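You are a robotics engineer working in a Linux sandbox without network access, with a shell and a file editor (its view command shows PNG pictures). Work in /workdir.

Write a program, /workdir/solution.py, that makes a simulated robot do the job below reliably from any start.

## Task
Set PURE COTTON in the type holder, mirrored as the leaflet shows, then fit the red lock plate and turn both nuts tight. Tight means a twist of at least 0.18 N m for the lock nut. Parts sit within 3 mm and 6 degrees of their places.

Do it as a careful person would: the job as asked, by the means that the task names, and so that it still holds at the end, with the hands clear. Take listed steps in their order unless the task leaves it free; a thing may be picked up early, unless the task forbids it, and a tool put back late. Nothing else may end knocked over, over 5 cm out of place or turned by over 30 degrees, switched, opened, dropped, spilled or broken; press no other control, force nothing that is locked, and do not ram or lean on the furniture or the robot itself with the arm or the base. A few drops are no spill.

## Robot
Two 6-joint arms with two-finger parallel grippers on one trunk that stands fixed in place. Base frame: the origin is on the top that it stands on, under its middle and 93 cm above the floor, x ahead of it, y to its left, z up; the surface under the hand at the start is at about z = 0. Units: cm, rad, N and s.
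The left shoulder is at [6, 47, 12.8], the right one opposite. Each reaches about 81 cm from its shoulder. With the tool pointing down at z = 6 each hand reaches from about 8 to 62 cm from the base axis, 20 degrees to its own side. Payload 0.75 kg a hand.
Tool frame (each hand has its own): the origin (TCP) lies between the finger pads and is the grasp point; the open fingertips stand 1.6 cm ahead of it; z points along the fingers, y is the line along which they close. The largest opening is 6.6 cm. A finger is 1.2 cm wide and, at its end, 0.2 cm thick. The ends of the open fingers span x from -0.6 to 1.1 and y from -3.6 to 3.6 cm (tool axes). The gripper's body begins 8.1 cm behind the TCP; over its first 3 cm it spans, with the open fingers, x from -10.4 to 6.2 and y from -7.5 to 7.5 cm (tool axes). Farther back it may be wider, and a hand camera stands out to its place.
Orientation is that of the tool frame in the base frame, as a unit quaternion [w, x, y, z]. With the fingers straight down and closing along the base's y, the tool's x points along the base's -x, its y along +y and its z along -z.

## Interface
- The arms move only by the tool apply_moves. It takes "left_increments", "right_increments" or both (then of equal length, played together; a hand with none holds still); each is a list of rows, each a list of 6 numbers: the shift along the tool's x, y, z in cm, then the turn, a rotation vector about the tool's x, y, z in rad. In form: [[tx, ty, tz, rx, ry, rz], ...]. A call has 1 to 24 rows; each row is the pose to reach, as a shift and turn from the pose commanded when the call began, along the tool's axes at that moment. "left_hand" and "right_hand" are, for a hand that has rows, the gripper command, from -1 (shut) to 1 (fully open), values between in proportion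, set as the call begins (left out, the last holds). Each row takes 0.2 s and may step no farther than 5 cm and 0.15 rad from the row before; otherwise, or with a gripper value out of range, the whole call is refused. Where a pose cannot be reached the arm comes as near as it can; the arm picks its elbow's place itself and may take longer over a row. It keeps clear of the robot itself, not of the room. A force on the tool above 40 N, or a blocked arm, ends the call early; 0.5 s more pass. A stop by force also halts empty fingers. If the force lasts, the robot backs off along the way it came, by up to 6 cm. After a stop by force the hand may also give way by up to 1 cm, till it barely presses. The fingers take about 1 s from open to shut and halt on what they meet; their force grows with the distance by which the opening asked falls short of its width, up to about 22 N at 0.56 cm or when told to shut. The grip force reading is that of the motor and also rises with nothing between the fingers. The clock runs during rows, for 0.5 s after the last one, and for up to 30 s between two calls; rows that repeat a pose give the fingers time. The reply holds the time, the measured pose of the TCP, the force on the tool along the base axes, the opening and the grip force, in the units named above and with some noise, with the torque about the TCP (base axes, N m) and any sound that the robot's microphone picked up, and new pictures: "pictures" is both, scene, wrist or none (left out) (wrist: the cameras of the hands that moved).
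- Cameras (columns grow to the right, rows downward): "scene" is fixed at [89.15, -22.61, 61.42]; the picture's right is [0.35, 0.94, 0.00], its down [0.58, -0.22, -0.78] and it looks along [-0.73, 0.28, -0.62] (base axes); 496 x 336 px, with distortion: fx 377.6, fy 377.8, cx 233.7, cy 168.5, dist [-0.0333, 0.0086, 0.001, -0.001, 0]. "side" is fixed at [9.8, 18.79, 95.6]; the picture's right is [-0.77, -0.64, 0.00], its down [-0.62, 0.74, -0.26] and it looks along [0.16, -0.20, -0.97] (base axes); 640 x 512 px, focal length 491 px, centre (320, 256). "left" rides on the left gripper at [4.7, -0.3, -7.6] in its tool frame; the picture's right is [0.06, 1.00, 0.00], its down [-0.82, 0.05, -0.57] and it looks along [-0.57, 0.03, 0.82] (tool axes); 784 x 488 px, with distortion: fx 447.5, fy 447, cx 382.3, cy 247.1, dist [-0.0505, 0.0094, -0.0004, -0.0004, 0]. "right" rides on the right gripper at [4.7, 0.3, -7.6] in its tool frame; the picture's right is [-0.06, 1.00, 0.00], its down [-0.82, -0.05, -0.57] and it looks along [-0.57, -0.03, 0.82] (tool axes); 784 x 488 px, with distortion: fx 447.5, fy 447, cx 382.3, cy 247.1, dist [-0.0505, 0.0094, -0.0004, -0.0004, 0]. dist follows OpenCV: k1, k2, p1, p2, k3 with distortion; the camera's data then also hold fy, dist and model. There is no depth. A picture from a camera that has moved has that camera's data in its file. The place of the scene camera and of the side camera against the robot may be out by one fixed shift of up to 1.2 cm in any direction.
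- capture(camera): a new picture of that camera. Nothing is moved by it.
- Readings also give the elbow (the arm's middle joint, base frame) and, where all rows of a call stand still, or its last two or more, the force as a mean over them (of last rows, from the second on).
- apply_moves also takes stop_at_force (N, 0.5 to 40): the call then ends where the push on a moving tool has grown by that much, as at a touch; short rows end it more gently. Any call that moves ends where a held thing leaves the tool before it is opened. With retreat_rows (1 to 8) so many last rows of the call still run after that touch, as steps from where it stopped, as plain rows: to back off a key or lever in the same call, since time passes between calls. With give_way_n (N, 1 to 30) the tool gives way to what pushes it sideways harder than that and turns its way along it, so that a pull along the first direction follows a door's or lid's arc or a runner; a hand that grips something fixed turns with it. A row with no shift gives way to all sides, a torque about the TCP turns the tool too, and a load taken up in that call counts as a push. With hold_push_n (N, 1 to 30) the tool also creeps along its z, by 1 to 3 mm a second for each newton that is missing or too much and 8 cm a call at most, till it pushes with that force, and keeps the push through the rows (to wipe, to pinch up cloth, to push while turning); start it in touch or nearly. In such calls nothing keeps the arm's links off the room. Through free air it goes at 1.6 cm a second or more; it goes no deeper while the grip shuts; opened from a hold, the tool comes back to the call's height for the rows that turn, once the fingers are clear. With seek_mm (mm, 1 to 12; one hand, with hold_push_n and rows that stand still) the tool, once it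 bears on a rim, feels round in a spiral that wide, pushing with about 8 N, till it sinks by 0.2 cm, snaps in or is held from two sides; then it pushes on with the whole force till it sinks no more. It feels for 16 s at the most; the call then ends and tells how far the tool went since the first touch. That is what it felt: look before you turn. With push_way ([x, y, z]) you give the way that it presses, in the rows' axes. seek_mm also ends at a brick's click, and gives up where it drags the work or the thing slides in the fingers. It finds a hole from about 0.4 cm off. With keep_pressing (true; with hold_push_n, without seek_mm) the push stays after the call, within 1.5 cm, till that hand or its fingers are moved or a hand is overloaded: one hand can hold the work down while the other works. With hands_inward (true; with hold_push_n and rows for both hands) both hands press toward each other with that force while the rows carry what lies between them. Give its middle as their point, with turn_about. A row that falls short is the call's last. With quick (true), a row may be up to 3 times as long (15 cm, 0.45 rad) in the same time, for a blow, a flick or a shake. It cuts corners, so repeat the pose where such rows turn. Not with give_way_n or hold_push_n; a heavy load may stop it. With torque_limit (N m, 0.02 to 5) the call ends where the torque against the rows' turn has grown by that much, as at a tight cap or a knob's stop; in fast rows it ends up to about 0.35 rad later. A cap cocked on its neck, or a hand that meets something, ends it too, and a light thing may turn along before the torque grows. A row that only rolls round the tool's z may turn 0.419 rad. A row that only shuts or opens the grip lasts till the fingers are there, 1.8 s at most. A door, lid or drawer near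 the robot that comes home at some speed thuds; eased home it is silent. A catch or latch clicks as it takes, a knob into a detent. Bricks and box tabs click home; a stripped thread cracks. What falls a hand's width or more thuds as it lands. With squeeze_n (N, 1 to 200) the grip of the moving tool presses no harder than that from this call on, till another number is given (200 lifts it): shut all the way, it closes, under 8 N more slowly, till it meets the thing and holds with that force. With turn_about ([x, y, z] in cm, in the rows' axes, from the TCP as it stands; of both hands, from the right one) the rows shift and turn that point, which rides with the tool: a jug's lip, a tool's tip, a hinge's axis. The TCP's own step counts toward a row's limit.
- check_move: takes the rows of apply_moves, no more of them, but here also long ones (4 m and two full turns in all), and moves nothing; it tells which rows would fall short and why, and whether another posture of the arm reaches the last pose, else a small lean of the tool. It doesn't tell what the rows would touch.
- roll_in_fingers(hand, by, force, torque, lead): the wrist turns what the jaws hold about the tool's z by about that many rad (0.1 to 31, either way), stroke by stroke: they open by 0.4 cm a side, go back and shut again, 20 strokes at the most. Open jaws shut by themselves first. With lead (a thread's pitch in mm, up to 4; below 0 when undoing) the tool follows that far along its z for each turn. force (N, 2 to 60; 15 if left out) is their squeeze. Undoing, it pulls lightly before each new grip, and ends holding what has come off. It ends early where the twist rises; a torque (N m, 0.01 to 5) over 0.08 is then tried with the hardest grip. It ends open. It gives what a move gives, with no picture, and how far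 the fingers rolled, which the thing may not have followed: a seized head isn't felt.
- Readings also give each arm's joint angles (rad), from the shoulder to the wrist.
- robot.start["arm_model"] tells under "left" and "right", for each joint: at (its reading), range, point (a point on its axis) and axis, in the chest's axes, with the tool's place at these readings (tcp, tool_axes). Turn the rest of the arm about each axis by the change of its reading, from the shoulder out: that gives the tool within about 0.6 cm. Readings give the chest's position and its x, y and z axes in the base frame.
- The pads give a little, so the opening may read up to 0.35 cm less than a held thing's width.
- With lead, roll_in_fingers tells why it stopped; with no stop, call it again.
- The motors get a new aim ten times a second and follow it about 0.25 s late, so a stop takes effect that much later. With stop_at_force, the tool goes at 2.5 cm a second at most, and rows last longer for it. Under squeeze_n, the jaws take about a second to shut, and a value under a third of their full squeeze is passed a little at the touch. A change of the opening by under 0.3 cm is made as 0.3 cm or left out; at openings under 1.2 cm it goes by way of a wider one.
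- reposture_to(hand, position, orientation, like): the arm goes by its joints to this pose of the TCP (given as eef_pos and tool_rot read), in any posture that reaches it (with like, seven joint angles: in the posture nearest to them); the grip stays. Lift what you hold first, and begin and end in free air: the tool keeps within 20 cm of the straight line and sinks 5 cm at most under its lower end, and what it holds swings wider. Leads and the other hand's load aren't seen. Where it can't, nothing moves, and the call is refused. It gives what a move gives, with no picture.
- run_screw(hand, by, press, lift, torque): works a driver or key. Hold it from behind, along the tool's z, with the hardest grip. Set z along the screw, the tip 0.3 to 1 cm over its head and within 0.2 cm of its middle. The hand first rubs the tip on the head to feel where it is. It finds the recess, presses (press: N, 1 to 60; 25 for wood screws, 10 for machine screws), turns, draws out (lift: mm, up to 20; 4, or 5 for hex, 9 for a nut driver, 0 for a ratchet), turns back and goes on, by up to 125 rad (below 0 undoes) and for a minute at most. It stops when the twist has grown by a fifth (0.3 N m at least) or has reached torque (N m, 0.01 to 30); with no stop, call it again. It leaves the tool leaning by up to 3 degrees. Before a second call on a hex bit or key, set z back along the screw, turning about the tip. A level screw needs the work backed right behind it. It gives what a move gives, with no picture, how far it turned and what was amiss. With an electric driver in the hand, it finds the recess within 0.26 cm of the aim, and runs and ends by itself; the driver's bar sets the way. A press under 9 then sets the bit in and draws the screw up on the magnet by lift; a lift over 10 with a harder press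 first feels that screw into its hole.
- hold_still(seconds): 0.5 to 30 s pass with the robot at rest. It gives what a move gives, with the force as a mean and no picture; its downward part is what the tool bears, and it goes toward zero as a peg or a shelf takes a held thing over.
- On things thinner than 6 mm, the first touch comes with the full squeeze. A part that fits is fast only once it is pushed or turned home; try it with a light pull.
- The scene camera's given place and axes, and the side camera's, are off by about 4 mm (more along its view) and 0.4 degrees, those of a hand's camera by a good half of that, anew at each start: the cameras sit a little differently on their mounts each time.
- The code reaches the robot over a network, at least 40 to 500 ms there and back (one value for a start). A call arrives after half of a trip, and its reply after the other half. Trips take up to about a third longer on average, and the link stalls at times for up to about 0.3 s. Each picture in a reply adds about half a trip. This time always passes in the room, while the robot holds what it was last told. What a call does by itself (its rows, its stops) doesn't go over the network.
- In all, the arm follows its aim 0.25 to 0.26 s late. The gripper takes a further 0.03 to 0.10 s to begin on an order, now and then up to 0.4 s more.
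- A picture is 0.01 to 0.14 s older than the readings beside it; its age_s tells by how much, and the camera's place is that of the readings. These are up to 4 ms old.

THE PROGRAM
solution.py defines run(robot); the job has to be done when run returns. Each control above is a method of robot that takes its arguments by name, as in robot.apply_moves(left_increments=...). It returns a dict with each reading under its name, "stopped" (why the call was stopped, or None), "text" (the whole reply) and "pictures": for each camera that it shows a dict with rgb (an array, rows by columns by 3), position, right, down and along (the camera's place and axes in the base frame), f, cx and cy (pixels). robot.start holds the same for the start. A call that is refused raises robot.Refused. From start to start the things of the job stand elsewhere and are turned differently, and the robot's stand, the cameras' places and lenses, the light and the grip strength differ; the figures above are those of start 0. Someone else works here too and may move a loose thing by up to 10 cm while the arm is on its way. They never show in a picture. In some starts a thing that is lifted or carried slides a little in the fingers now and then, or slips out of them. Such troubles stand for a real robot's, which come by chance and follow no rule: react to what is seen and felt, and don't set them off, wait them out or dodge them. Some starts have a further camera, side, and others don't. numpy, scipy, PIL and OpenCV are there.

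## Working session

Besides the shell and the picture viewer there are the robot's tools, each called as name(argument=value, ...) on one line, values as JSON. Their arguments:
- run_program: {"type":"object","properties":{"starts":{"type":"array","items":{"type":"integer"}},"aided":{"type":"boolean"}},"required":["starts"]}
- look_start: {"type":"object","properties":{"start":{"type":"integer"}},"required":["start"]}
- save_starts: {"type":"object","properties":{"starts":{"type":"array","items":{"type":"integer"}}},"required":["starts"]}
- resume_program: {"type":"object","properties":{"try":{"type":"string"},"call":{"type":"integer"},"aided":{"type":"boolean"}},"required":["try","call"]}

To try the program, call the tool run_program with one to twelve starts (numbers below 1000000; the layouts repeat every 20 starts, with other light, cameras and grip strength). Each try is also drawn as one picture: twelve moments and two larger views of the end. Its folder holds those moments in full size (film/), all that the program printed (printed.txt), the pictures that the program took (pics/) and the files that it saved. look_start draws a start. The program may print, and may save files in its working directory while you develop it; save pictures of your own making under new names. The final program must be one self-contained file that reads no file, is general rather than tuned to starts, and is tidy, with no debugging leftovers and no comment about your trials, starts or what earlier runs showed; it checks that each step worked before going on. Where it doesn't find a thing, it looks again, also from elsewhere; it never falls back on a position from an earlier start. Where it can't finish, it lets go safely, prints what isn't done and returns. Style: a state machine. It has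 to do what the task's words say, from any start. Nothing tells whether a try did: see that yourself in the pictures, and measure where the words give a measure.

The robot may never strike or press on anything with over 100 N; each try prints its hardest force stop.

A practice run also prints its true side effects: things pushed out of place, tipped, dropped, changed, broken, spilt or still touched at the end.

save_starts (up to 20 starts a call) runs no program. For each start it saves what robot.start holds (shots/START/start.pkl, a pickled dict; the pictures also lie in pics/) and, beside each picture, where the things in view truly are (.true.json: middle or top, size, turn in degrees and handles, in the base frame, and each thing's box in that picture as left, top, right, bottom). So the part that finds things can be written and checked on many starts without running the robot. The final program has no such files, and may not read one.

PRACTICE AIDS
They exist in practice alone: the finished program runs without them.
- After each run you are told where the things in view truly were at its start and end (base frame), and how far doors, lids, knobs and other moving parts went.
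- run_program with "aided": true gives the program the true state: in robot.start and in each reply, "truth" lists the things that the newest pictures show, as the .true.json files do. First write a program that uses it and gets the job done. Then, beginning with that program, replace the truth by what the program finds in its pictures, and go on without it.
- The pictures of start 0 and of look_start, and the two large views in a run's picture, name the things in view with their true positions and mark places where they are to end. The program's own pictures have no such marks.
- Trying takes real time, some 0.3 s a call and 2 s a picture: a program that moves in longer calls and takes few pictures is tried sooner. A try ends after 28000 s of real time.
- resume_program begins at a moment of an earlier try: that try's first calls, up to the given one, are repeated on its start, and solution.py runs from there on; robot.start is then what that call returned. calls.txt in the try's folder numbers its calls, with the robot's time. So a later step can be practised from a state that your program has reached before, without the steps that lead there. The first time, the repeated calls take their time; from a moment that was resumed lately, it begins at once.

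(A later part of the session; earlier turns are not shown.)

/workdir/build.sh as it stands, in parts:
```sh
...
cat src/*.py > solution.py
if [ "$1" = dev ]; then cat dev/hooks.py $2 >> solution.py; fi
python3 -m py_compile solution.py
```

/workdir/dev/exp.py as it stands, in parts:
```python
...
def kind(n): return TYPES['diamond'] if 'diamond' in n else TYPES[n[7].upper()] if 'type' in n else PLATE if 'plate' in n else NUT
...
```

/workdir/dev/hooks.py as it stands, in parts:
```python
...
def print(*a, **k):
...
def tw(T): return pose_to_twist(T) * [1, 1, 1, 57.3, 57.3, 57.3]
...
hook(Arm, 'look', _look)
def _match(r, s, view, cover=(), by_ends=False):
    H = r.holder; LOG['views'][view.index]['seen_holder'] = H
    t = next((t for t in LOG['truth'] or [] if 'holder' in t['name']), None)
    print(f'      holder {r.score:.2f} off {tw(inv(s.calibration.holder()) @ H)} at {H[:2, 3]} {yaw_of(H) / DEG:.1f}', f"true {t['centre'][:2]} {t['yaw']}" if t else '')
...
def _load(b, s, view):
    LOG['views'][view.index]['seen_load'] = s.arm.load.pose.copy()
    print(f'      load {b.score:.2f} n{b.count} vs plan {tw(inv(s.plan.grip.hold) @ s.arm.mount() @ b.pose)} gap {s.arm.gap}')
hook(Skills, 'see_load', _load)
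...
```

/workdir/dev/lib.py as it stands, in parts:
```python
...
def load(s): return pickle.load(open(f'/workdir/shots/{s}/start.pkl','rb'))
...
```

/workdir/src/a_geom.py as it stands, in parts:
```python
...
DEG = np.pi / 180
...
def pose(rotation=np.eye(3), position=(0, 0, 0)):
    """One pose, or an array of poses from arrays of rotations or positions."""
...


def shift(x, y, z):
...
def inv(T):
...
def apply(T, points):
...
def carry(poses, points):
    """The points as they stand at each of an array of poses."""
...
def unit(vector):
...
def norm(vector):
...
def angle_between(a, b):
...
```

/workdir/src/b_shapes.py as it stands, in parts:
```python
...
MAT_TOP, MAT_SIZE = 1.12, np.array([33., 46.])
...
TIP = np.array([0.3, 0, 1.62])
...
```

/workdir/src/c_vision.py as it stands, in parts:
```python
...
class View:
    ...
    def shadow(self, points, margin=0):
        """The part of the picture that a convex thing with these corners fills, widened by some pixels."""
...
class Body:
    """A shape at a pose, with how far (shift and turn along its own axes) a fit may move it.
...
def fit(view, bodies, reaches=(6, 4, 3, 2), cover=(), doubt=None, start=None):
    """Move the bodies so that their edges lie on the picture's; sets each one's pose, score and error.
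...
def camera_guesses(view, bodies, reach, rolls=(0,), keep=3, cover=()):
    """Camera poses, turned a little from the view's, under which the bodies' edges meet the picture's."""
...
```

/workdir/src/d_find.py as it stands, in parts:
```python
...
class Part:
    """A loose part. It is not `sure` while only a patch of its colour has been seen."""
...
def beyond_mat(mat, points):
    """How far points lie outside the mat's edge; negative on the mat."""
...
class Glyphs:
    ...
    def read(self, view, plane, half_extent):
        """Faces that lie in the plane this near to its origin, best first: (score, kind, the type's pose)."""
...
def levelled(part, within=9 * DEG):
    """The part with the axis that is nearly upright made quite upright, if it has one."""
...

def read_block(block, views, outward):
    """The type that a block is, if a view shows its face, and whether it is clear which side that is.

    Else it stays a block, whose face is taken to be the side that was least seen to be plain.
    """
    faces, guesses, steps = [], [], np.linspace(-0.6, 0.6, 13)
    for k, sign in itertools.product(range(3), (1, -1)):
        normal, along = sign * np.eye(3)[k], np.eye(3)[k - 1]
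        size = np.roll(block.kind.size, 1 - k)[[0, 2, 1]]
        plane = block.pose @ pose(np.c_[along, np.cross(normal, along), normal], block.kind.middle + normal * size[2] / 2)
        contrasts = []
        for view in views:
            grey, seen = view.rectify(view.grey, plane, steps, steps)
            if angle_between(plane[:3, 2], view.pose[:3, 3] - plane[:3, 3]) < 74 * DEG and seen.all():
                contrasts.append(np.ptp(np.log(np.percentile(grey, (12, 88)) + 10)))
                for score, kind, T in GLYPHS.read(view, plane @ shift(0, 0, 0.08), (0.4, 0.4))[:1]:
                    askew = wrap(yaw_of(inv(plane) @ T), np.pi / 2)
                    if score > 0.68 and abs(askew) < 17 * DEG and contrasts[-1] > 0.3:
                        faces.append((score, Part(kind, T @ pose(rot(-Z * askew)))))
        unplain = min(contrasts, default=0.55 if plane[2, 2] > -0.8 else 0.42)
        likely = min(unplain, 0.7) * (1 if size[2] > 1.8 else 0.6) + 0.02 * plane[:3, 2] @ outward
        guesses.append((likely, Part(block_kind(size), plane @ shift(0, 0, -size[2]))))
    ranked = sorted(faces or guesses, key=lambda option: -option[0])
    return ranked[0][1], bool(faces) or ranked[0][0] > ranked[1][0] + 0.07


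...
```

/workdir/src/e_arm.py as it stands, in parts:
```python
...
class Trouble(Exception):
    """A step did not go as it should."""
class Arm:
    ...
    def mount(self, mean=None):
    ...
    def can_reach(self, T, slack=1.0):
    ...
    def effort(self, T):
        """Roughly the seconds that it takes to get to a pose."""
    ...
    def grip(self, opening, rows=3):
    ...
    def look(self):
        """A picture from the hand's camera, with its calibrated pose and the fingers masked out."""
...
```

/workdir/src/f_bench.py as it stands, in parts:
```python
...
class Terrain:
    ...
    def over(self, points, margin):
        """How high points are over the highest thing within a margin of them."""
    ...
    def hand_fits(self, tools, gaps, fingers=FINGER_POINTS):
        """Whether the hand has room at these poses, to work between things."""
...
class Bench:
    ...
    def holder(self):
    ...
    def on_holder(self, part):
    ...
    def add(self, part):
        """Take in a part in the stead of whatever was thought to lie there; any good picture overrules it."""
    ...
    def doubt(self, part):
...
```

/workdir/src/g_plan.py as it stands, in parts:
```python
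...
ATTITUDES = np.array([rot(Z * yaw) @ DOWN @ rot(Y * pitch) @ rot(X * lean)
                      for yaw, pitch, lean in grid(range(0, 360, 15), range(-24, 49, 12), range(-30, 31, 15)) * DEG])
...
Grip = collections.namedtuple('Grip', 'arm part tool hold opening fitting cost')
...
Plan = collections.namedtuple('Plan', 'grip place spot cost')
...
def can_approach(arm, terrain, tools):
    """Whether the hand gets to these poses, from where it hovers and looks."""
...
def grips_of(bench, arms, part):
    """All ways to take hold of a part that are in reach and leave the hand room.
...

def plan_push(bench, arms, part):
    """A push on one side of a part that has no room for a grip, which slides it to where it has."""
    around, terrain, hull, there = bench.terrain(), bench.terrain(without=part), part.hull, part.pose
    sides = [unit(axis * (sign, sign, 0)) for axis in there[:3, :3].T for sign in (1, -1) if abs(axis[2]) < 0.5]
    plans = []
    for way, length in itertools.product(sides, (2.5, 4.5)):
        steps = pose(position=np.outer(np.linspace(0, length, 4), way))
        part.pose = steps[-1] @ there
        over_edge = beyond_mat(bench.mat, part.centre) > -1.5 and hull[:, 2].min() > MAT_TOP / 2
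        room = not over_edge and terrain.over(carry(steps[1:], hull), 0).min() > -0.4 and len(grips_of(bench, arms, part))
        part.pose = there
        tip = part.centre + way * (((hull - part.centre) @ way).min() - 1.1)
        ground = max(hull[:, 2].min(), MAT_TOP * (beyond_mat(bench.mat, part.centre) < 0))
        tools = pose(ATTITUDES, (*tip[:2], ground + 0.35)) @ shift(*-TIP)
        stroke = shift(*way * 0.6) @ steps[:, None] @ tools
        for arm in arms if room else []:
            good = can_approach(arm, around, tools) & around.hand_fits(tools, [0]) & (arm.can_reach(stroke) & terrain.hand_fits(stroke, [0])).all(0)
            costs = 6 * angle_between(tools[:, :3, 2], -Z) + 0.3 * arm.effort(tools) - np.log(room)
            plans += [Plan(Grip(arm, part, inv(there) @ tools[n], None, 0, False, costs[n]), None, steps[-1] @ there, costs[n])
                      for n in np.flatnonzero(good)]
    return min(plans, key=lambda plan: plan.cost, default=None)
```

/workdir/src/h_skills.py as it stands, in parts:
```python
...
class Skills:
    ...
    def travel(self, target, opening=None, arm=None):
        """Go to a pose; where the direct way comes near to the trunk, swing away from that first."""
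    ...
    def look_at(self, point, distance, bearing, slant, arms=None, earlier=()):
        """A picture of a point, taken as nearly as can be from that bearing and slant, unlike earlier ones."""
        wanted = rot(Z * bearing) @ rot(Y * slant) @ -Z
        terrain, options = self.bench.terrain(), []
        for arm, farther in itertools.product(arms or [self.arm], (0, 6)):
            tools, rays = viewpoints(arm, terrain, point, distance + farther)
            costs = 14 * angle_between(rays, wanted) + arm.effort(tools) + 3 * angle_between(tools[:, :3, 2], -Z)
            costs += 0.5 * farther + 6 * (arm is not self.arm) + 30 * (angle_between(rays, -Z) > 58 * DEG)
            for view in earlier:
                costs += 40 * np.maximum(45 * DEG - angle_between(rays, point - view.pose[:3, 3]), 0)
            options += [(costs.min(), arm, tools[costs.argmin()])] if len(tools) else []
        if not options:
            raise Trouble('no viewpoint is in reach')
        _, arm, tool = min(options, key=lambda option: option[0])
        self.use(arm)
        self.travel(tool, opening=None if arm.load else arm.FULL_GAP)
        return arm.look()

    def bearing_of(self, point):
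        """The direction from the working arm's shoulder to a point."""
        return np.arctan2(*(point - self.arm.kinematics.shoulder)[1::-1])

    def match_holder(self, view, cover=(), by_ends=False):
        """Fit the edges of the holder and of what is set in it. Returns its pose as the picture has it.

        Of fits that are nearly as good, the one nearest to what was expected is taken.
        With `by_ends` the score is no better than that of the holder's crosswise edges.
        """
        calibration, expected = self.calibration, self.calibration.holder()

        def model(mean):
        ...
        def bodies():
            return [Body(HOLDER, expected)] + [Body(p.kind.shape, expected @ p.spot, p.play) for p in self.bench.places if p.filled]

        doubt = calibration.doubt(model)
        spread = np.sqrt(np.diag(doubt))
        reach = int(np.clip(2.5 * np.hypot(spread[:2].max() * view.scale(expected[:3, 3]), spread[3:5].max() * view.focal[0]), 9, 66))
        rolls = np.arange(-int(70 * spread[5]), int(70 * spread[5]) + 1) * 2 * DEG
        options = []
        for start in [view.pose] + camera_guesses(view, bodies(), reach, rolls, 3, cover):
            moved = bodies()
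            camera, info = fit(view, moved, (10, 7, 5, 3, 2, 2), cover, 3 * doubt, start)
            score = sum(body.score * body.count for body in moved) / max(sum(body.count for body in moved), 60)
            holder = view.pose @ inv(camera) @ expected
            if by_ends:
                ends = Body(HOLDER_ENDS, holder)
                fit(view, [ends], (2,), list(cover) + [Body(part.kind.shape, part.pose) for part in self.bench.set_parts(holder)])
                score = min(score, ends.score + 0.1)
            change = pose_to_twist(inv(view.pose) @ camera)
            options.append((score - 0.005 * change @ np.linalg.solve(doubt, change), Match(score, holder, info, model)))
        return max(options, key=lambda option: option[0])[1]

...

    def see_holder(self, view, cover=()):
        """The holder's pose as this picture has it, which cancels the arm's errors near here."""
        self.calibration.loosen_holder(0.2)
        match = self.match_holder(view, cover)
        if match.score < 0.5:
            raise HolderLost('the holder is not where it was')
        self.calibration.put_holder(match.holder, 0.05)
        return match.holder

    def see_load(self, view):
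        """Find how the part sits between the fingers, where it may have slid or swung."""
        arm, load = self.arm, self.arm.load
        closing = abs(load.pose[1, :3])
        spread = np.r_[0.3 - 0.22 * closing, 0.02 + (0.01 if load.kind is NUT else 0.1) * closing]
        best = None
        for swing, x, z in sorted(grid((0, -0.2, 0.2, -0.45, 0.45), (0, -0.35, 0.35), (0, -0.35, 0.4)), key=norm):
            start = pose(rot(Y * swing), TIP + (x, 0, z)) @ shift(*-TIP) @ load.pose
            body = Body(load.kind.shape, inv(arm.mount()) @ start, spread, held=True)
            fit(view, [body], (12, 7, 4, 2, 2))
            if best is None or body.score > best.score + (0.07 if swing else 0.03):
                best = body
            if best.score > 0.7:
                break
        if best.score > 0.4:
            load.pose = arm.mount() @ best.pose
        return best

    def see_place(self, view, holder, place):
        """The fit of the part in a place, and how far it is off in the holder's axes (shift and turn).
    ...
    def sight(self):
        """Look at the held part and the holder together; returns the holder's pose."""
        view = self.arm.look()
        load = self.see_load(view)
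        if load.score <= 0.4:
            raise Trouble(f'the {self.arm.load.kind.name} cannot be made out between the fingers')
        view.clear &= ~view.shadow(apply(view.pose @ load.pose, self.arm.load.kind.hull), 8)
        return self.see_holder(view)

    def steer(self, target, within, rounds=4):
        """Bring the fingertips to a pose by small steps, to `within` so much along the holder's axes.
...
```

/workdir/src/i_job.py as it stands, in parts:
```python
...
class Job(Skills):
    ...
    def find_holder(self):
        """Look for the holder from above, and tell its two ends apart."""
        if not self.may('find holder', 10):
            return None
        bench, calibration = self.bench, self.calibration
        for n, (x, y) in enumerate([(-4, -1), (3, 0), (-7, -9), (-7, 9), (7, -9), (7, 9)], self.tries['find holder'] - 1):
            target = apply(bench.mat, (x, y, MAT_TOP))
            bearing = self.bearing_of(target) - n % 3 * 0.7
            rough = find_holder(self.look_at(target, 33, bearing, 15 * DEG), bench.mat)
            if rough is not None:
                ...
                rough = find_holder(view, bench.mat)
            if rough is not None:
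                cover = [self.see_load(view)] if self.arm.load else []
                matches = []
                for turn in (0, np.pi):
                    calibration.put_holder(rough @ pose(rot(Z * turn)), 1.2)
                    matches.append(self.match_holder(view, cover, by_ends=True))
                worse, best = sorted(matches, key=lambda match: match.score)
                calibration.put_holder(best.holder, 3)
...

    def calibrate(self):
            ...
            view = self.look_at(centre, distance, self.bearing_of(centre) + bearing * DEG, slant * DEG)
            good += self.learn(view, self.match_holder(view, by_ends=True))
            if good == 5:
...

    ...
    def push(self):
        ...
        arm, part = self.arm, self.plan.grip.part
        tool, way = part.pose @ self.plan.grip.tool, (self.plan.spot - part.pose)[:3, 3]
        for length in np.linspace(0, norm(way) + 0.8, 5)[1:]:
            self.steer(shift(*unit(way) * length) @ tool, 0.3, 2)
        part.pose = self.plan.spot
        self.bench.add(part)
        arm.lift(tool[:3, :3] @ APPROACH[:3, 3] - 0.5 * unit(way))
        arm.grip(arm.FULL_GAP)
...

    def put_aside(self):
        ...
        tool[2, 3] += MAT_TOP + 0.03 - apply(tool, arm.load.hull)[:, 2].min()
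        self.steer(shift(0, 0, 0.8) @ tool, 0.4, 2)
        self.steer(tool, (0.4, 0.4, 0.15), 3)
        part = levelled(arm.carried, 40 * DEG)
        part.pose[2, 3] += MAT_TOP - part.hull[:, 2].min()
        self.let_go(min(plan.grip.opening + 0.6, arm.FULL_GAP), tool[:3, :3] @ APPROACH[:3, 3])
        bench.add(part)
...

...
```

```bash
cd /workdir; python3 - <<'EOF'
def sub(f,a,b):
    s=open(f).read(); assert s.count(a)==1,(f,a,s.count(a)); open(f,'w').write(s.replace(a,b))
f='src/h_skills.py'
sub(f,'''        self.travel(tool, opening=None if arm.load else arm.FULL_GAP)
        return arm.look()
''','''        self.travel(tool, opening=None if arm.load else arm.FULL_GAP)
        view = arm.look()
        if arm.load:
            self.see_load(view)
        return view
''')
sub(f,"def match_holder(self, view, cover=(), by_ends=False):","def match_holder(self, view, by_ends=False):")
sub(f,"camera_guesses(view, bodies(), reach, rolls, 3, cover):","camera_guesses(view, bodies(), reach, rolls):")
sub(f,"fit(view, moved, (10, 7, 5, 3, 2, 2), cover, 3 * doubt, start)","fit(view, moved, (10, 7, 5, 3, 2, 2), doubt=3 * doubt, start=start)")
sub(f,"(2,), list(cover) + [Body(part","(2,), [Body(part")
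sub(f,"def see_holder(self, view, cover=()):","def see_holder(self, view):")
sub(f,"match = self.match_holder(view, cover)","match = self.match_holder(view)")
sub(f,'''        """Find how the part sits between the fingers, where it may have slid or swung."""''','''        """Find how the part sits between the fingers, where it may have slid or swung, and mask it out.

        Returns whether it was made out.
        """''')
sub(f,'''            load.pose = arm.mount() @ best.pose
        return best
''','''            load.pose = arm.mount() @ best.pose
        view.clear &= ~view.shadow(apply(view.pose @ inv(arm.mount()), load.hull), 8)
        return best.score > 0.4
''')
sub(f,'''        load = self.see_load(view)
        if load.score <= 0.4:
            raise Trouble(f'the {self.arm.load.kind.name} cannot be made out between the fingers')
        view.clear &= ~view.shadow(apply(view.pose @ load.pose, self.arm.load.kind.hull), 8)
''','''        if not self.see_load(view):
            raise Trouble(f'the {self.arm.load.kind.name} cannot be made out between the fingers')
''')
f='src/i_job.py'
sub(f,'''                cover = [self.see_load(view)] if self.arm.load else []
''','')
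sub(f,"self.match_holder(view, cover, by_ends=True)","self.match_holder(view, by_ends=True)")
sub(f,'''        self.steer(shift(0, 0, 0.8) @ tool, 0.4, 2)
        self.steer(tool, (0.4, 0.4, 0.15), 3)
        part = levelled(arm.carried, 40 * DEG)
        part.pose[2, 3] += MAT_TOP - part.hull[:, 2].min()
''','''        if self.steer(shift(0, 0, 0.8) @ tool, 0.4, 2)[2] > 0.9:
            bench.foreign.append(Part(arm.load.kind, plan.spot, sure=False))
            raise Trouble('something is in the way')
        self.steer(tool, (0.4, 0.4, 0.15), 3)
        part = Part(arm.load.kind, laid_down(arm.carried))
''')
sub(f,'''        tool, way = part.pose @ self.plan.grip.tool, (self.plan.spot - part.pose)[:3, 3]
        for length in np.linspace(0, norm(way) + 0.8, 5)[1:]:
            self.steer(shift(*unit(way) * length) @ tool, 0.3, 2)
        part.pose = self.plan.spot
        self.bench.add(part)
''','''        tool, way = part.pose @ self.plan.grip.tool, (apply(self.plan.spot, part.kind.middle) - part.centre) * (1, 1, 0)
        for length in np.linspace(0, norm(way) + 0.8, max(5, int(norm(way))))[1:]:
            self.steer(shift(*unit(way) * length) @ tool, 0.3, 2)
        if self.bench.on_holder(part):
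            self.bench.doubt(part)
            self.checked = False
        part.pose = self.plan.spot
        self.bench.add(part)
''')
f='src/d_find.py'
sub(f,'''def read_block(block''','''def laid_down(part):
    """The pose in which a part comes to rest when it falls onto the mat."""
    rest = levelled(Part(part.kind, part.pose), 40 * DEG)
    return shift(0, 0, MAT_TOP - rest.hull[:, 2].min()) @ rest.pose


def read_block(block''')
f='src/g_plan.py'
s=open(f).read(); a=s.index("def plan_push(")
s=s[:a]+'''def plan_push(bench, arms, part):
    """A push on one side of a part that has no room for a grip, which slides it to where it has, or off the holder."""
    around, terrain, hull, there, stray = bench.terrain(), bench.terrain(without=part), part.hull, part.pose, bench.on_holder(part)
    sides = [unit(axis * (sign, sign, 0)) for axis in there[:3, :3].T for sign in (1, -1) if abs(axis[2]) < 0.5]
    plans = []
    for way, length in itertools.product(sides, (2.5, 4.5, 7, 9.5, 12) if stray else (2.5, 4.5)):
        steps = pose(position=np.outer(np.linspace(0, length, int(1.6 * length)), way))
        part.pose = steps[-1] @ there
        if stray and not bench.on_holder(part):
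            part.pose = laid_down(part)
        over_edge = beyond_mat(bench.mat, part.centre) > -1.5 and hull[:, 2].min() > MAT_TOP / 2
        free = not over_edge and min(terrain.over(carry(steps[1:], hull), 0).min(), terrain.over(part.hull, 0).min()) > -0.4
        room, spot, part.pose = free and len(grips_of(bench, arms, part)), part.pose, there
        tip = part.centre + way * (((hull - part.centre) @ way).min() - 1.1)
        ground = max(hull[:, 2].min(), MAT_TOP * (beyond_mat(bench.mat, part.centre) < 0))
        tools = pose(ATTITUDES, (*tip[:2], max(ground + 0.35, tip[2] - 0.9))) @ shift(*-TIP)
        stroke = shift(*way * 0.6) @ steps[:, None] @ tools
        for arm in arms if room else []:
            good = can_approach(arm, around, tools) & around.hand_fits(tools, [0]) & (arm.can_reach(stroke) & terrain.hand_fits(stroke, [0])).all(0)
            costs = 6 * angle_between(tools[:, :3, 2], -Z) + 0.3 * arm.effort(tools) - np.log(room) + 0.1 * length * stray
            plans += [Plan(Grip(arm, part, inv(there) @ tools[n], None, 0, False, costs[n]), None, spot, costs[n]) for n in np.flatnonzero(good)]
    return min(plans, key=lambda plan: plan.cost, default=None)


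'''
open(f,'w').write(s)
h=open('dev/hooks.py').read()
h=h.replace("def _match(r, s, view, cover=(), by_ends=False):","def _match(r, s, view, by_ends=False):")
h=h.replace("print(f'      load {b.score:.2f} n{b.count} vs plan {tw(inv(s.plan.grip.hold) @ s.arm.mount() @ b.pose)} gap {s.arm.gap}')","print(f'      load {b} vs plan', s.plan.grip.hold is not None and tw(inv(s.plan.grip.hold) @ s.arm.load.pose), f'gap {s.arm.gap}')")
open('dev/hooks.py','w').write(h)
EOF
grep -n "cover" src/c_vision.py src/d_find.py | head -30; cat dev/t82.py | head -50; cat dev/lib.py
```

```text
src/c_vision.py:144:            good[good] = ~blocked(back[:3, 3], apply(back, seen[good]), other.shape.cover)
src/c_vision.py:149:def fit(view, bodies, reaches=(6, 4, 3, 2), cover=(), doubt=None, start=None):
src/c_vision.py:161:    everything = list(bodies) + list(cover)
src/c_vision.py:218:def camera_guesses(view, bodies, reach, rolls=(0,), keep=3, cover=()):
src/c_vision.py:220:    edges = [visible_edges(view, view.pose, body, list(bodies) + list(cover)) for body in bodies]
src/d_find.py:108:def fitted(view, kind, T, spread=ON_LEVEL, reaches=(6, 4, 3, 2), cover=()):
src/d_find.py:110:    fit(view, [body], reaches, cover)
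src/d_find.py:114:def fitted_any_way(view, kind, T, spread=ON_LEVEL, reaches=(6, 4, 3, 2), cover=()):
src/d_find.py:116:    body = fitted(view, kind, T, spread, reaches, cover)
src/d_find.py:117:    return max([body] + [fitted(view, kind, body.pose @ turn, spread, reaches, cover) for turn in kind.alike], key=lambda body: body.score)
src/d_find.py:176:def uncovered(view, parts):
src/d_find.py:192:    brass &= uncovered(view, [part for part in known if part.kind is not PLATE])
src/d_find.py:194:    for patch in patches_of(view, brass & uncovered(view, found)):
src/d_find.py:197:    for patch in patches_of(view, near & view.red & uncovered(view, known)):
src/d_find.py:317:def searched(view, part, spread, reach, cover):
src/d_find.py:320:    for camera in [view.pose] + camera_guesses(view, [Body(part.kind.shape, part.pose)], reach, cover=cover):
src/d_find.py:323:        bodies.append(fitted(view, part.kind, start, spread, cover=cover))
src/d_find.py:324:    return fitted_any_way(view, part.kind, max(bodies, key=lambda body: body.score).pose, spread, cover=cover)
import sys
from t79 import *
# random placements of one part, the others out of the way
def rnd(n):
    rng=np.random.default_rng(n); s=n%20; j=world(s); b=j.bench
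    what=('plate','nut','type','lying')[n//20%4]
    k={'plate':12,'nut':13+rng.integers(2)}.get(what,rng.integers(12)); place=b.places[k]; kind=place.kind
    for pl in b.places[:k]: pl.filled=True
    for _ in range(1000):
        yaw=rng.uniform(-np.pi,np.pi); R=rot(Z*yaw)
        if what=='lying':
            o=rng.uniform(-1,1,2)*(MAT_SIZE/2+3); c=apply(b.mat,(*o,0))
            if not 1.7<beyond_mat(b.mat,c)<3 or (o[1]>23 and o[0]>4): continue
            R=R@rot([X,Y][rng.integers(2)]*rng.choice([-1,1])*np.pi/2)
        else:
            o=rng.uniform(-1,1,2)*(MAT_SIZE/2-(3.5 if what=='plate' else .5)); c=apply(b.mat,(*o,0))
        p=Part(kind,pose(R,c)@shift(*-kind.middle)); p.pose[2,3]+=MAT_TOP*(what!='lying')-p.hull[:,2].min()
        if box_distance(apply(inv(b.holder),p.hull)[:,:2],-HOLDER_SIZE/2,HOLDER_SIZE/2).min()>1.5 and box_distance(apply(inv(b.holder),c)[:2],-HOLDER_SIZE/2,HOLDER_SIZE/2)>2.5: break
    b.parts=[p]
    return n,what,o.round(1),round(yaw/DEG),c[:2].round(),chain(j,p,place)
if __name__=='__main__':
    C=collections.Counter()
    with Pool(2) as P:
        for r in P.imap(rnd,range(int(sys.argv[1]),int(sys.argv[2]))):
            C[r[1],r[-1]]+=1
            if not r[-1].endswith('ok'): print(*r,flush=True)
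    print(sorted(C.items()))
import glob,pickle,sys,time
exec(''.join(open(f).read() for f in sorted(glob.glob('/workdir/src/*.py'))))
np.set_printoptions(precision=2,suppress=True,linewidth=170)
def load(s): return pickle.load(open(f'/workdir/shots/{s}/start.pkl','rb'))
def views(run):
    L=pickle.load(open(f'/workdir/runs/{run}/log.pkl','rb'))
    for tag,c,r in L:
        for h,p in r.get('pictures',{}).items():
            v=View(p); v.tag=tag; v.cmd=c; v.r=r; v.h=h; yield v
def draw(v,cam,bodies,im=None,col=(0,0,255),sc=1):
    if im is None: im=cv2.resize(v.rgb[:,:,::-1],None,fx=sc,fy=sc,interpolation=cv2.INTER_CUBIC)
    for b in bodies:
        for p in visible_edges(v,cam,b,bodies)[1]:
            p=(p+.5)*sc-.5; cv2.circle(im,(int(p[0]*16),int(p[1]*16)),16,col,-1,cv2.LINE_AA,4)
    return im
def sheet(ims,cols,out='a',sc=1):
    ims=[cv2.resize(i,None,fx=sc,fy=sc,interpolation=cv2.INTER_AREA) for i in ims]
    H=max(i.shape[0] for i in ims);W=max(i.shape[1] for i in ims)
    ims=[cv2.copyMakeBorder(i,0,H-i.shape[0],0,W-i.shape[1],0) for i in ims]
    while len(ims)%cols: ims.append(ims[0]*0)
    cv2.imwrite(f'/workdir/view/{out}.png',np.vstack([np.hstack(ims[i:i+cols]) for i in range(0,len(ims),cols)]))
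def label(im,t,at=(4,14)):
    im=np.ascontiguousarray(im); cv2.putText(im,str(t),at,0,.5,(0,255,255),1); return im
```

```bash
cd /workdir; cat build.sh; ls; ls src dev backups; wc -l src/*
```

```text
#!/bin/sh
# build.sh            -> final solution.py ;  build.sh dev [extra.py] -> with logging hooks
cd /workdir
cat src/*.py > solution.py
if [ "$1" = dev ]; then cat dev/hooks.py $2 >> solution.py; fi
python3 -m py_compile solution.py
__pycache__
backups
build.sh
dev
pics
runs
shots
solution.py
src
start0
view
backups:
final_a.py
final_b.py
final_c.py
src1
src10
src11
src12
src2
src3
src4
src5
src6
src7
src8
src9

dev:
__pycache__
base.py
cal1.pkl
cal1.py
cal2.py
crop.py
d20.py
exp.py
fing.py
fith.py
fith2.py
fith3.py
flipnut.py
hooks.py
judge.py
lg.sh
lib.py
liftnut.py
misaim.py
misaim2.py
mont.py
notypes.py
nutlog.py
pp.py
probe1.py
probe2.py
probe3.py
seektest.py
sheet.py
show.py
summ.py
t1.py
t10.py
t11.py
t12.py
t13.py
t14.py
t15.py
t2.py
t20.py
t21.py
t22.py
t3.py
t30.py
t31.py
t32.py
t33.py
t34.py
t35.py
t36.py
t37.py
t38.py
t39.py
t4.py
t40.py
t41.py
t42.py
t43.py
t44.py
t45.py
t46.py
t47.py
t48.py
t49.py
t5.py
t50.py
t51.py
t52.py
t53.py
t54.py
t55.py
t56.py
t57.py
t58.py
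t59.py
t6.py
t60.py
t61.py
t62.py
t63.py
t64.py
t65.py
t66.py
t7.py
t70.py
t71.py
t72.py
t73.py
t74.py
t75.py
t76.py
t77.py
t78.py
t79.py
t8.py
t80.py
t81.py
t82.py
t83.py
t84.py
t85.py
t86.py
t87.py
t88.py
t9.py
vis0.py
x1.py
x2.py
x3.py
x4.py
zoom.py

src:
a_geom.py
b_shapes.py
c_vision.py
d_find.py
e_arm.py
f_bench.py
g_plan.py
h_skills.py
i_job.py
   107 src/a_geom.py
   189 src/b_shapes.py
   233 src/c_vision.py
   334 src/d_find.py
   340 src/e_arm.py
   189 src/f_bench.py
   168 src/g_plan.py
   194 src/h_skills.py
   531 src/i_job.py
  2285 total
```

```bash
cd /workdir; cat src/a_geom.py src/b_shapes.py
```

```text
"""Set PURE COTTON in the type holder, fit the lock plate and tighten both nuts.

Lengths are in cm and angles in rad. A pose is a 4x4 matrix. The arms' readings are corrected by a
model that is fitted to pictures of the holder; every grasp and every fit is guided by the hand's camera.
"""
import collections
import itertools

import cv2
import numpy as np
from scipy.ndimage import binary_fill_holes
from scipy.spatial.transform import Rotation

X, Y, Z = np.eye(3)
DEG = np.pi / 180


# ---------------------------------------------------------------- geometry

def rot(vector):
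    return cv2.Rodrigues(np.asarray(vector, float))[0]


def rotvec(matrix):
    return Rotation.from_matrix(matrix).as_rotvec()


def pose(rotation=np.eye(3), position=(0, 0, 0)):
    """One pose, or an array of poses from arrays of rotations or positions."""
    out = np.zeros(np.broadcast_shapes(np.shape(rotation)[:-2], np.shape(position)[:-1]) + (4, 4))
    out[..., :3, :3], out[..., :3, 3], out[..., 3, 3] = rotation, position, 1
    return out


def shift(x, y, z):
    return pose(position=(x, y, z))


def flat_pose(x, y, z, yaw):
    return pose(rot(Z * yaw), (x, y, z))


def inv(T):
    return np.linalg.inv(T)


def apply(T, points):
    return np.asarray(points, float) @ T[:3, :3].T + T[:3, 3]


def carry(poses, points):
    """The points as they stand at each of an array of poses."""
    return points @ np.swapaxes(poses[..., :3, :3], -1, -2) + poses[..., None, :3, 3]


def twist_to_pose(twist):
    return pose(rot(twist[3:]), twist[:3])


def pose_to_twist(T):
    return np.r_[T[:3, 3], rotvec(T[:3, :3])]


def yaw_of(T):
    return np.arctan2(T[1, 0], T[0, 0])


def tilt_of(T):
    return np.arccos(np.clip(T[2, 2], -1, 1))


def unit(vector):
    return vector / (np.linalg.norm(vector, axis=-1, keepdims=True) + 1e-12)


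def norm(vector):
    return np.linalg.norm(vector, axis=-1)


def wrap(angle, period=2 * np.pi):
    return (angle + period / 2) % period - period / 2


def angle_between(a, b):
    return np.arccos(np.clip((unit(a) * unit(b)).sum(-1), -1, 1))


def turn_between(a, b):
    """The shortest rotation that takes direction a to direction b."""
    axis = np.cross(a, b)
    return rot(unit(axis) * np.arctan2(norm(axis), np.dot(a, b)))


def corners(low, high):
    return grid(*zip(low, high))


def grid(*steps):
    return np.array(list(itertools.product(*steps)), float)


def box_distance(points, low, high):
    """Signed distance of points from an axis-aligned box."""
    d = np.maximum(np.asarray(low) - points, points - np.asarray(high))
    return norm(np.maximum(d, 0)) + np.minimum(d.max(-1), 0)


# ---------------------------------------------------------------- the parts and the hand

class Shape:
    """Edge points with their directions, solid boxes that hide them, and upright round posts."""

    def __init__(self, lines=(), boxes=(), rings=(), posts=(), cover=None, spacing=0.25):
        self.boxes, self.posts = list(boxes), list(posts)
        self.cover = self.boxes if cover is None else cover
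        points, tangents = [np.zeros((0, 3))], [np.zeros((0, 3))]
        for a, b in lines:
            a, b = np.array(a, float), np.array(b, float)
            count = max(1, int(round(norm(b - a) / spacing)))
            points.append(a + np.outer((np.arange(count) + 0.7) / (count + 0.4), b - a))
            tangents.append(np.tile(unit(b - a), (count, 1)))
        for centre, radius, count in rings:
            angles = np.arange(count) * 2 * np.pi / count
            points.append(centre + radius * np.c_[np.cos(angles), np.sin(angles), 0 * angles])
            tangents.append(np.c_[-np.sin(angles), np.cos(angles), 0 * angles])
        self.points, self.tangents = np.vstack(points), np.vstack(tangents)

    def outline(self, eye):
        points, tangents = [self.points], [self.tangents]
        for x, y, radius, low, high in self.posts:
            to_eye = (eye - (x, y, 0)) * (1, 1, 0)
            if norm(to_eye) > 1.3 * radius:
                angle = np.arccos(radius / norm(to_eye))
                for side in (-1, 1):
                    foot = (x, y, 0) + rot(Z * side * angle) @ unit(to_eye) * radius
                    points.append(foot + np.outer(np.linspace(low, high, 6), Z))
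                    tangents.append(np.tile(Z, (6, 1)))
        return np.vstack(points), np.vstack(tangents)


def box_lines(low, high):
    points = corners(low, high)
    return [(a, b) for a, b in itertools.combinations(points, 2) if (a != b).sum() == 1]


def holder_shape(whole, wall=1.96, wall_back=-8.8, outer=4.49):
    """The holder with all its edges, or only with the crosswise ones, which tell its ends apart."""
    length, width = HOLDER_SIZE / 2
    lines = [((x, -outer, wall), (x, outer, wall)) for x in (wall_back, WALL_X)]
    lines += [((RAIL_END, -1.06, z), (RAIL_END, 1.06, z)) for z in (FLOOR, RAIL)]
    boxes = [((-length, -width, 0), (length, width, FLOOR)), ((wall_back, -outer, 0), (WALL_X, outer, wall)),
             ((WALL_X, -1.06, 0), (RAIL_END, 1.06, RAIL)),
             ((WALL_X, 3.45, 0), (RAIL_END, outer, RAIL)), ((WALL_X, -outer, 0), (RAIL_END, -3.45, RAIL))]
    for s in (1, -1):
        lines += [((s * length, -width, z), (s * length, width, z)) for z in (0, FLOOR)]
        lines += [((-length, s * width, z), (length, s * width, z)) for z in (0, FLOOR)]
        lines += [((WALL_X, s * y, z), (RAIL_END, s * y, z))
                  for y, z in ((outer, RAIL), (3.455, RAIL), (1.06, RAIL), (3.41, FLOOR), (1.1, FLOOR))]
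        lines += [((RAIL_END, s * y, FLOOR), (RAIL_END, s * y, RAIL)) for y in (3.45, 1.06)]
        lines += [((RAIL_END, s * 3.45, z), (RAIL_END, s * outer, z)) for z in (FLOOR, RAIL)]
        lines += [((WALL_X, s * 1.1, FLOOR), (WALL_X, s * 3.41, FLOOR))]
    lines = [(a, b) for a, b in lines if whole or a[0] == b[0]]
    return Shape(lines, boxes, posts=[(STUD_X, s * STUD_Y, 0.285, FLOOR + 0.5, 2.9) for s in (1, -1)], spacing=0.35)


def arc(x, y, half_width, half_height, first, last):
    angles = np.linspace(first, last, 25) * DEG
    return list(zip(x + half_width * np.cos(angles), y + half_height * np.sin(angles)))


def glyph_picture(strokes, per_cm):
    """A type's face, 3 cm square with y running down the rows: 1 on the raised strokes, 0 elsewhere."""
    picture = np.zeros((300, 300), np.uint8)
    for line in strokes:
        line = np.array(line, float)
        side = unit(np.gradient(line, axis=0))[:, ::-1] * (0.145, -0.145)
        for quad in np.stack([line[:-1] + side[:-1], line[1:] + side[1:], line[1:] - side[1:], line[:-1] - side[:-1]], 1):
            cv2.fillConvexPoly(picture, np.int32(np.round(quad * 1600 + 149.5 * 16)), 1, cv2.LINE_8, 4)
    picture[:60] = picture[240:] = 0
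    return cv2.resize(picture.astype(np.float32), (3 * per_cm,) * 2, interpolation=cv2.INTER_AREA)


class Kind:
    """What is known about one sort of part. Its frame lies in the middle of its foot.

    It looks the same after a turn by `period`, and nearly so after one by any of `alike` degrees. The
    fingers may close along any of `closings`, but only along the first `fitting` of them to put it in its
    place; their tips go `depth` beyond its middle.
    """

    def __init__(self, name, size, shape, hull, closings, fitting=1, depth=0., period=2 * np.pi, alike=()):
        self.name, self.size, self.shape, self.hull = name, np.array(size), shape, hull
        self.closings, self.fitting, self.depth, self.period = closings, fitting, depth, period
        self.middle = self.size * (0, 0, 0.5)
        self.turns = [pose(rot(Z * angle)) for angle in np.arange(0, 2 * np.pi - 0.01, period)]
        self.alike = [pose(rot(Z * angle * DEG)) for angle in alike]


def block_kind(size):
    """A type whose face has not been seen."""
    low, high = np.multiply(size, (-0.5, -0.5, 0)), np.multiply(size, (0.5, 0.5, 1))
    return Kind('type', size, Shape(box_lines(low, high), [(low, high)], spacing=0.2), corners(low, high), [X, Y, Z], 0)


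def type_kind(name, width, strokes, period=2 * np.pi, alike=()):
    low, high = (-width / 2, -TYPE_BODY / 2, 0), (width / 2, TYPE_BODY / 2, TYPE_SHOULDER)
    lines, hull = box_lines(low, high), [corners(low, high)]
    for contour in cv2.findContours(glyph_picture(strokes, 100).astype(np.uint8), cv2.RETR_LIST, cv2.CHAIN_APPROX_NONE)[0]:
        points = (cv2.approxPolyDP(contour, 1.5, True)[:, 0] - 149.5) / 100
        points = np.c_[points, np.full(len(points), TYPE_HEIGHT)]
        lines += [(a, b) for a, b in zip(points, np.roll(points, 1, 0)) if norm(a - b) > 0.1]
        hull.append(points)
    shape = Shape(lines, [(low, high)], spacing=0.2)
    kind = Kind(name, (width, TYPE_BODY, TYPE_HEIGHT), shape, np.vstack(hull), [Y, X, Z], period=period, alike=alike)
    kind.glyph = glyph_picture(strokes, 40)
    return kind


def plate_kind(half_width=2.45, half_length=4.5, height=0.9, pad=2.75):
    box = (-half_width, -half_length, 0), (half_width, half_length, height)
    lines = box_lines(*box) + [((-pad, s * 1.25, 0.85), (-pad, s * 3.25, 0.85)) for s in (1, -1)]
    holes = [((PLATE_HOLE_X, s * STUD_Y, height), 0.36, 16) for s in (1, -1)]
    size = 2 * half_width, 2 * half_length, height
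    return Kind('lock plate', size, Shape(lines, [box], holes), corners(*box), [X], depth=0.1, alike=[180])


def nut_kind(collar, radius=1.24, height=1.3, collar_height=0.33):
    """A knurled nut that stands on a narrower collar."""
    body, foot = ([((-x, -y, low), (x, y, height)) for x, y in arc(0, 0, r - 0.04, r - 0.04, 0, 90)[2::4]]
                  for r, low in ((radius, collar_height), (collar, 0)))
    rings = [(Z * z, r, count) for z, r, count in ((height, 0.37, 16), (height, radius - 0.03, 40), (collar_height, radius, 40),
                                                   (collar_height - 0.02, collar, 28), (0, collar, 28), (0, 0.37, 16))]
    shape = Shape([], body + foot[1::3], rings, [(0, 0, radius, collar_height + 0.1, height - 0.25)], body)
    hull = np.array([(x, y, z) for r, z in ((collar, 0), (radius, collar_height), (radius, height - 0.04)) for x, y in arc(0, 0, r, r, 0, 360)])
    closings = [rot(Z * angle * DEG) @ X for angle in range(0, 180, 20)]
    return Kind('lock nut', (2.5, 2.5, height), shape, hull, closings, len(closings), 0.25, 30 * DEG)


MAT_TOP, MAT_SIZE = 1.12, np.array([33., 46.])
TYPE_BODY, TYPE_SHOULDER, TYPE_HEIGHT, PLATE_HOLE_X, COLLAR_RADIUS = 2.2, 2.12, 2.3, 0.9, 0.89

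# The holder's x runs from its end wall to its studs; heights count from its underside.
FLOOR, RAIL, WALL_X, RAIL_END, ROW_Y = 1.0, 1.9, -8.0, 3.32, 2.257
STUD_X, STUD_Y, STUD_TOP = 7.16, 2.81, 3.1
HOLDER_SIZE = np.array([17.76, 9.2])
HOLDER, HOLDER_ENDS = holder_shape(True), holder_shape(False)
PLATE, NUT, BLOCK = plate_kind(), nut_kind(COLLAR_RADIUS), block_kind((2.05, 2.05, 2.15))
NUT_COLLAR = Shape(rings=[(0 * Z, COLLAR_RADIUS, 28)])

# The mirrored glyphs, as the middle lines of their strokes.
TYPES = {kind.name: kind for kind in [
    type_kind('diamond', 2.1, [[(-0.355 + d, 0.36 + d), (0.355 + d, -0.36 + d)] for d in (-0.255, -0.085, 0.085, 0.255)], np.pi, [90]),
    type_kind('E', 1.6, [[(0.5, -0.9), (0.5, 0.9)], [(-0.65, 0.75), (0.5, 0.75)], [(-0.52, 0), (0.5, 0)],
                         [(-0.65, -0.75), (0.5, -0.75)]]),
    type_kind('R', 1.8, [[(0.6, -0.9), (0.6, 0.9)], [(0.6, 0.75)] + arc(-0.22, 0.365, 0.385, 0.385, 90, 270) + [(0.6, -0.02)],
                         [(0.03, -0.05), (-0.68, -1.0)]]),
    type_kind('U', 2.0, [[(-0.69, 0.9)] + arc(0, -0.15, 0.69, 0.6, 180, 360) + [(0.69, 0.9)]]),
    type_kind('P', 1.7, [[(0.55, -0.9), (0.55, 0.9)], [(0.55, 0.75)] + arc(-0.13, 0.33, 0.42, 0.42, 90, 270) + [(0.55, -0.09)]]),
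    type_kind('N', 1.9, [[(-0.65, -0.9), (-0.65, 0.9)], [(0.65, -0.9), (0.65, 0.9)], [(-0.63, -0.87), (0.63, 0.87)]], np.pi),
    type_kind('O', 2.05, [arc(0, 0, 0.73, 0.75, -10, 190), arc(0, 0, 0.73, 0.75, 170, 370)], np.pi, range(15, 180, 15)),
    type_kind('T', 1.69, [[(-0.7, 0.75), (0.7, 0.75)], [(0, -0.9), (0, 0.75)]]),
    type_kind('C', 1.86, [arc(-0.06, 0, 0.69, 0.75, -135, 135)])]}

# Each row from the holder's end wall toward the studs, and the side of the holder that it is on.
ROWS = [(['diamond', 'E', 'R', 'U', 'P', 'diamond'], 1), (list('NOTTOC'), -1)]

# In the tool frame. A finger's y is counted outward from its pad.
TIP = np.array([0.3, 0, 1.62])
CAMERA_MOUNT = {'left': twist_to_pose([4.7, -0.3, -7.6, -0.4902, -0.4608, 1.4595]),
                'right': twist_to_pose([4.7, 0.3, -7.6, -0.4685, -0.4977, 1.5744])}
FINGER_EDGES = np.array([[(0.88, 0.31, 1.38), (1.42, 1.43, -1.3)], [(0.55, 0, 1.63), (-0.05, 0, 1.57)],
                         [(-0.34, 0.04, 1.05), (-2.12, 0.52, -4)]])
FINGER_SOLIDS = [np.array([(0.85, 0, 1.65), (0.85, 0.25, 1.6), (-0.22, 0, 1.6), (1.88, 2.35, -3.5), (1.9, 0.25, -3.5),
                           (-2.3, 0.55, -4.6), (-2.3, 3, -4.6), (1.5, 0.4, -5.5)]),
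                 corners((0, 0.7, -6), (2.2, 3.7, -4.05))]
# Points on the fingers, and on the side of the hand's body that faces the work.
FINGER_POINTS = np.array([np.add(tip, t * np.subtract(root, tip)) for t in (0, 0.1, 0.22, 0.4, 0.6, 0.8, 1) for tip, root in [
    ((0.85, 0, 1.62), (1.9, 0.25, -3.5)), ((0.85, 0.25, 1.62), (1.9, 2.35, -3.5)),
    ((-0.25, 0, 1.62), (-2.1, 0.5, -3.5)), ((-0.25, 0.25, 1.62), (-2.1, 2.5, -3.5))]])
BODY_POINTS = np.vstack([grid((-2.2, 0, 2.2), (-5.5, -2.8, 2.8, 5.5), [-4.2]), grid((-2, 2), np.linspace(-7.5, 7.5, 7), [-7.1]),
                         grid((4.4, 6.4), (-1.5, 1.5), [-7]), grid((-10.4,), (-2.5, 0, 2.5), (-9.5, -13)),
                         grid((-7.6,), (-2.5, 0, 2.5), [-8.7]), grid((-4.8,), (-2.5, 0, 2.5), [-7.9]),
                         grid((-4, 4), (-4, 4), (-12, -20))])


def from_trunk(points):
    """How far points are from the middle of the trunk, a pole that leans back, or from the space behind it."""
    x, y, z = np.moveaxis(points, -1, 0)
    return np.hypot(np.maximum(0.94 * x + 0.35 * z - 3.15, 0), y)


def on_fingers(points, gap):
    """Points of one finger as they stand on both at this opening."""
    return [(np.asarray(points) + (0, gap / 2, 0)) * (1, side, 1) for side in (1, -1)]
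```

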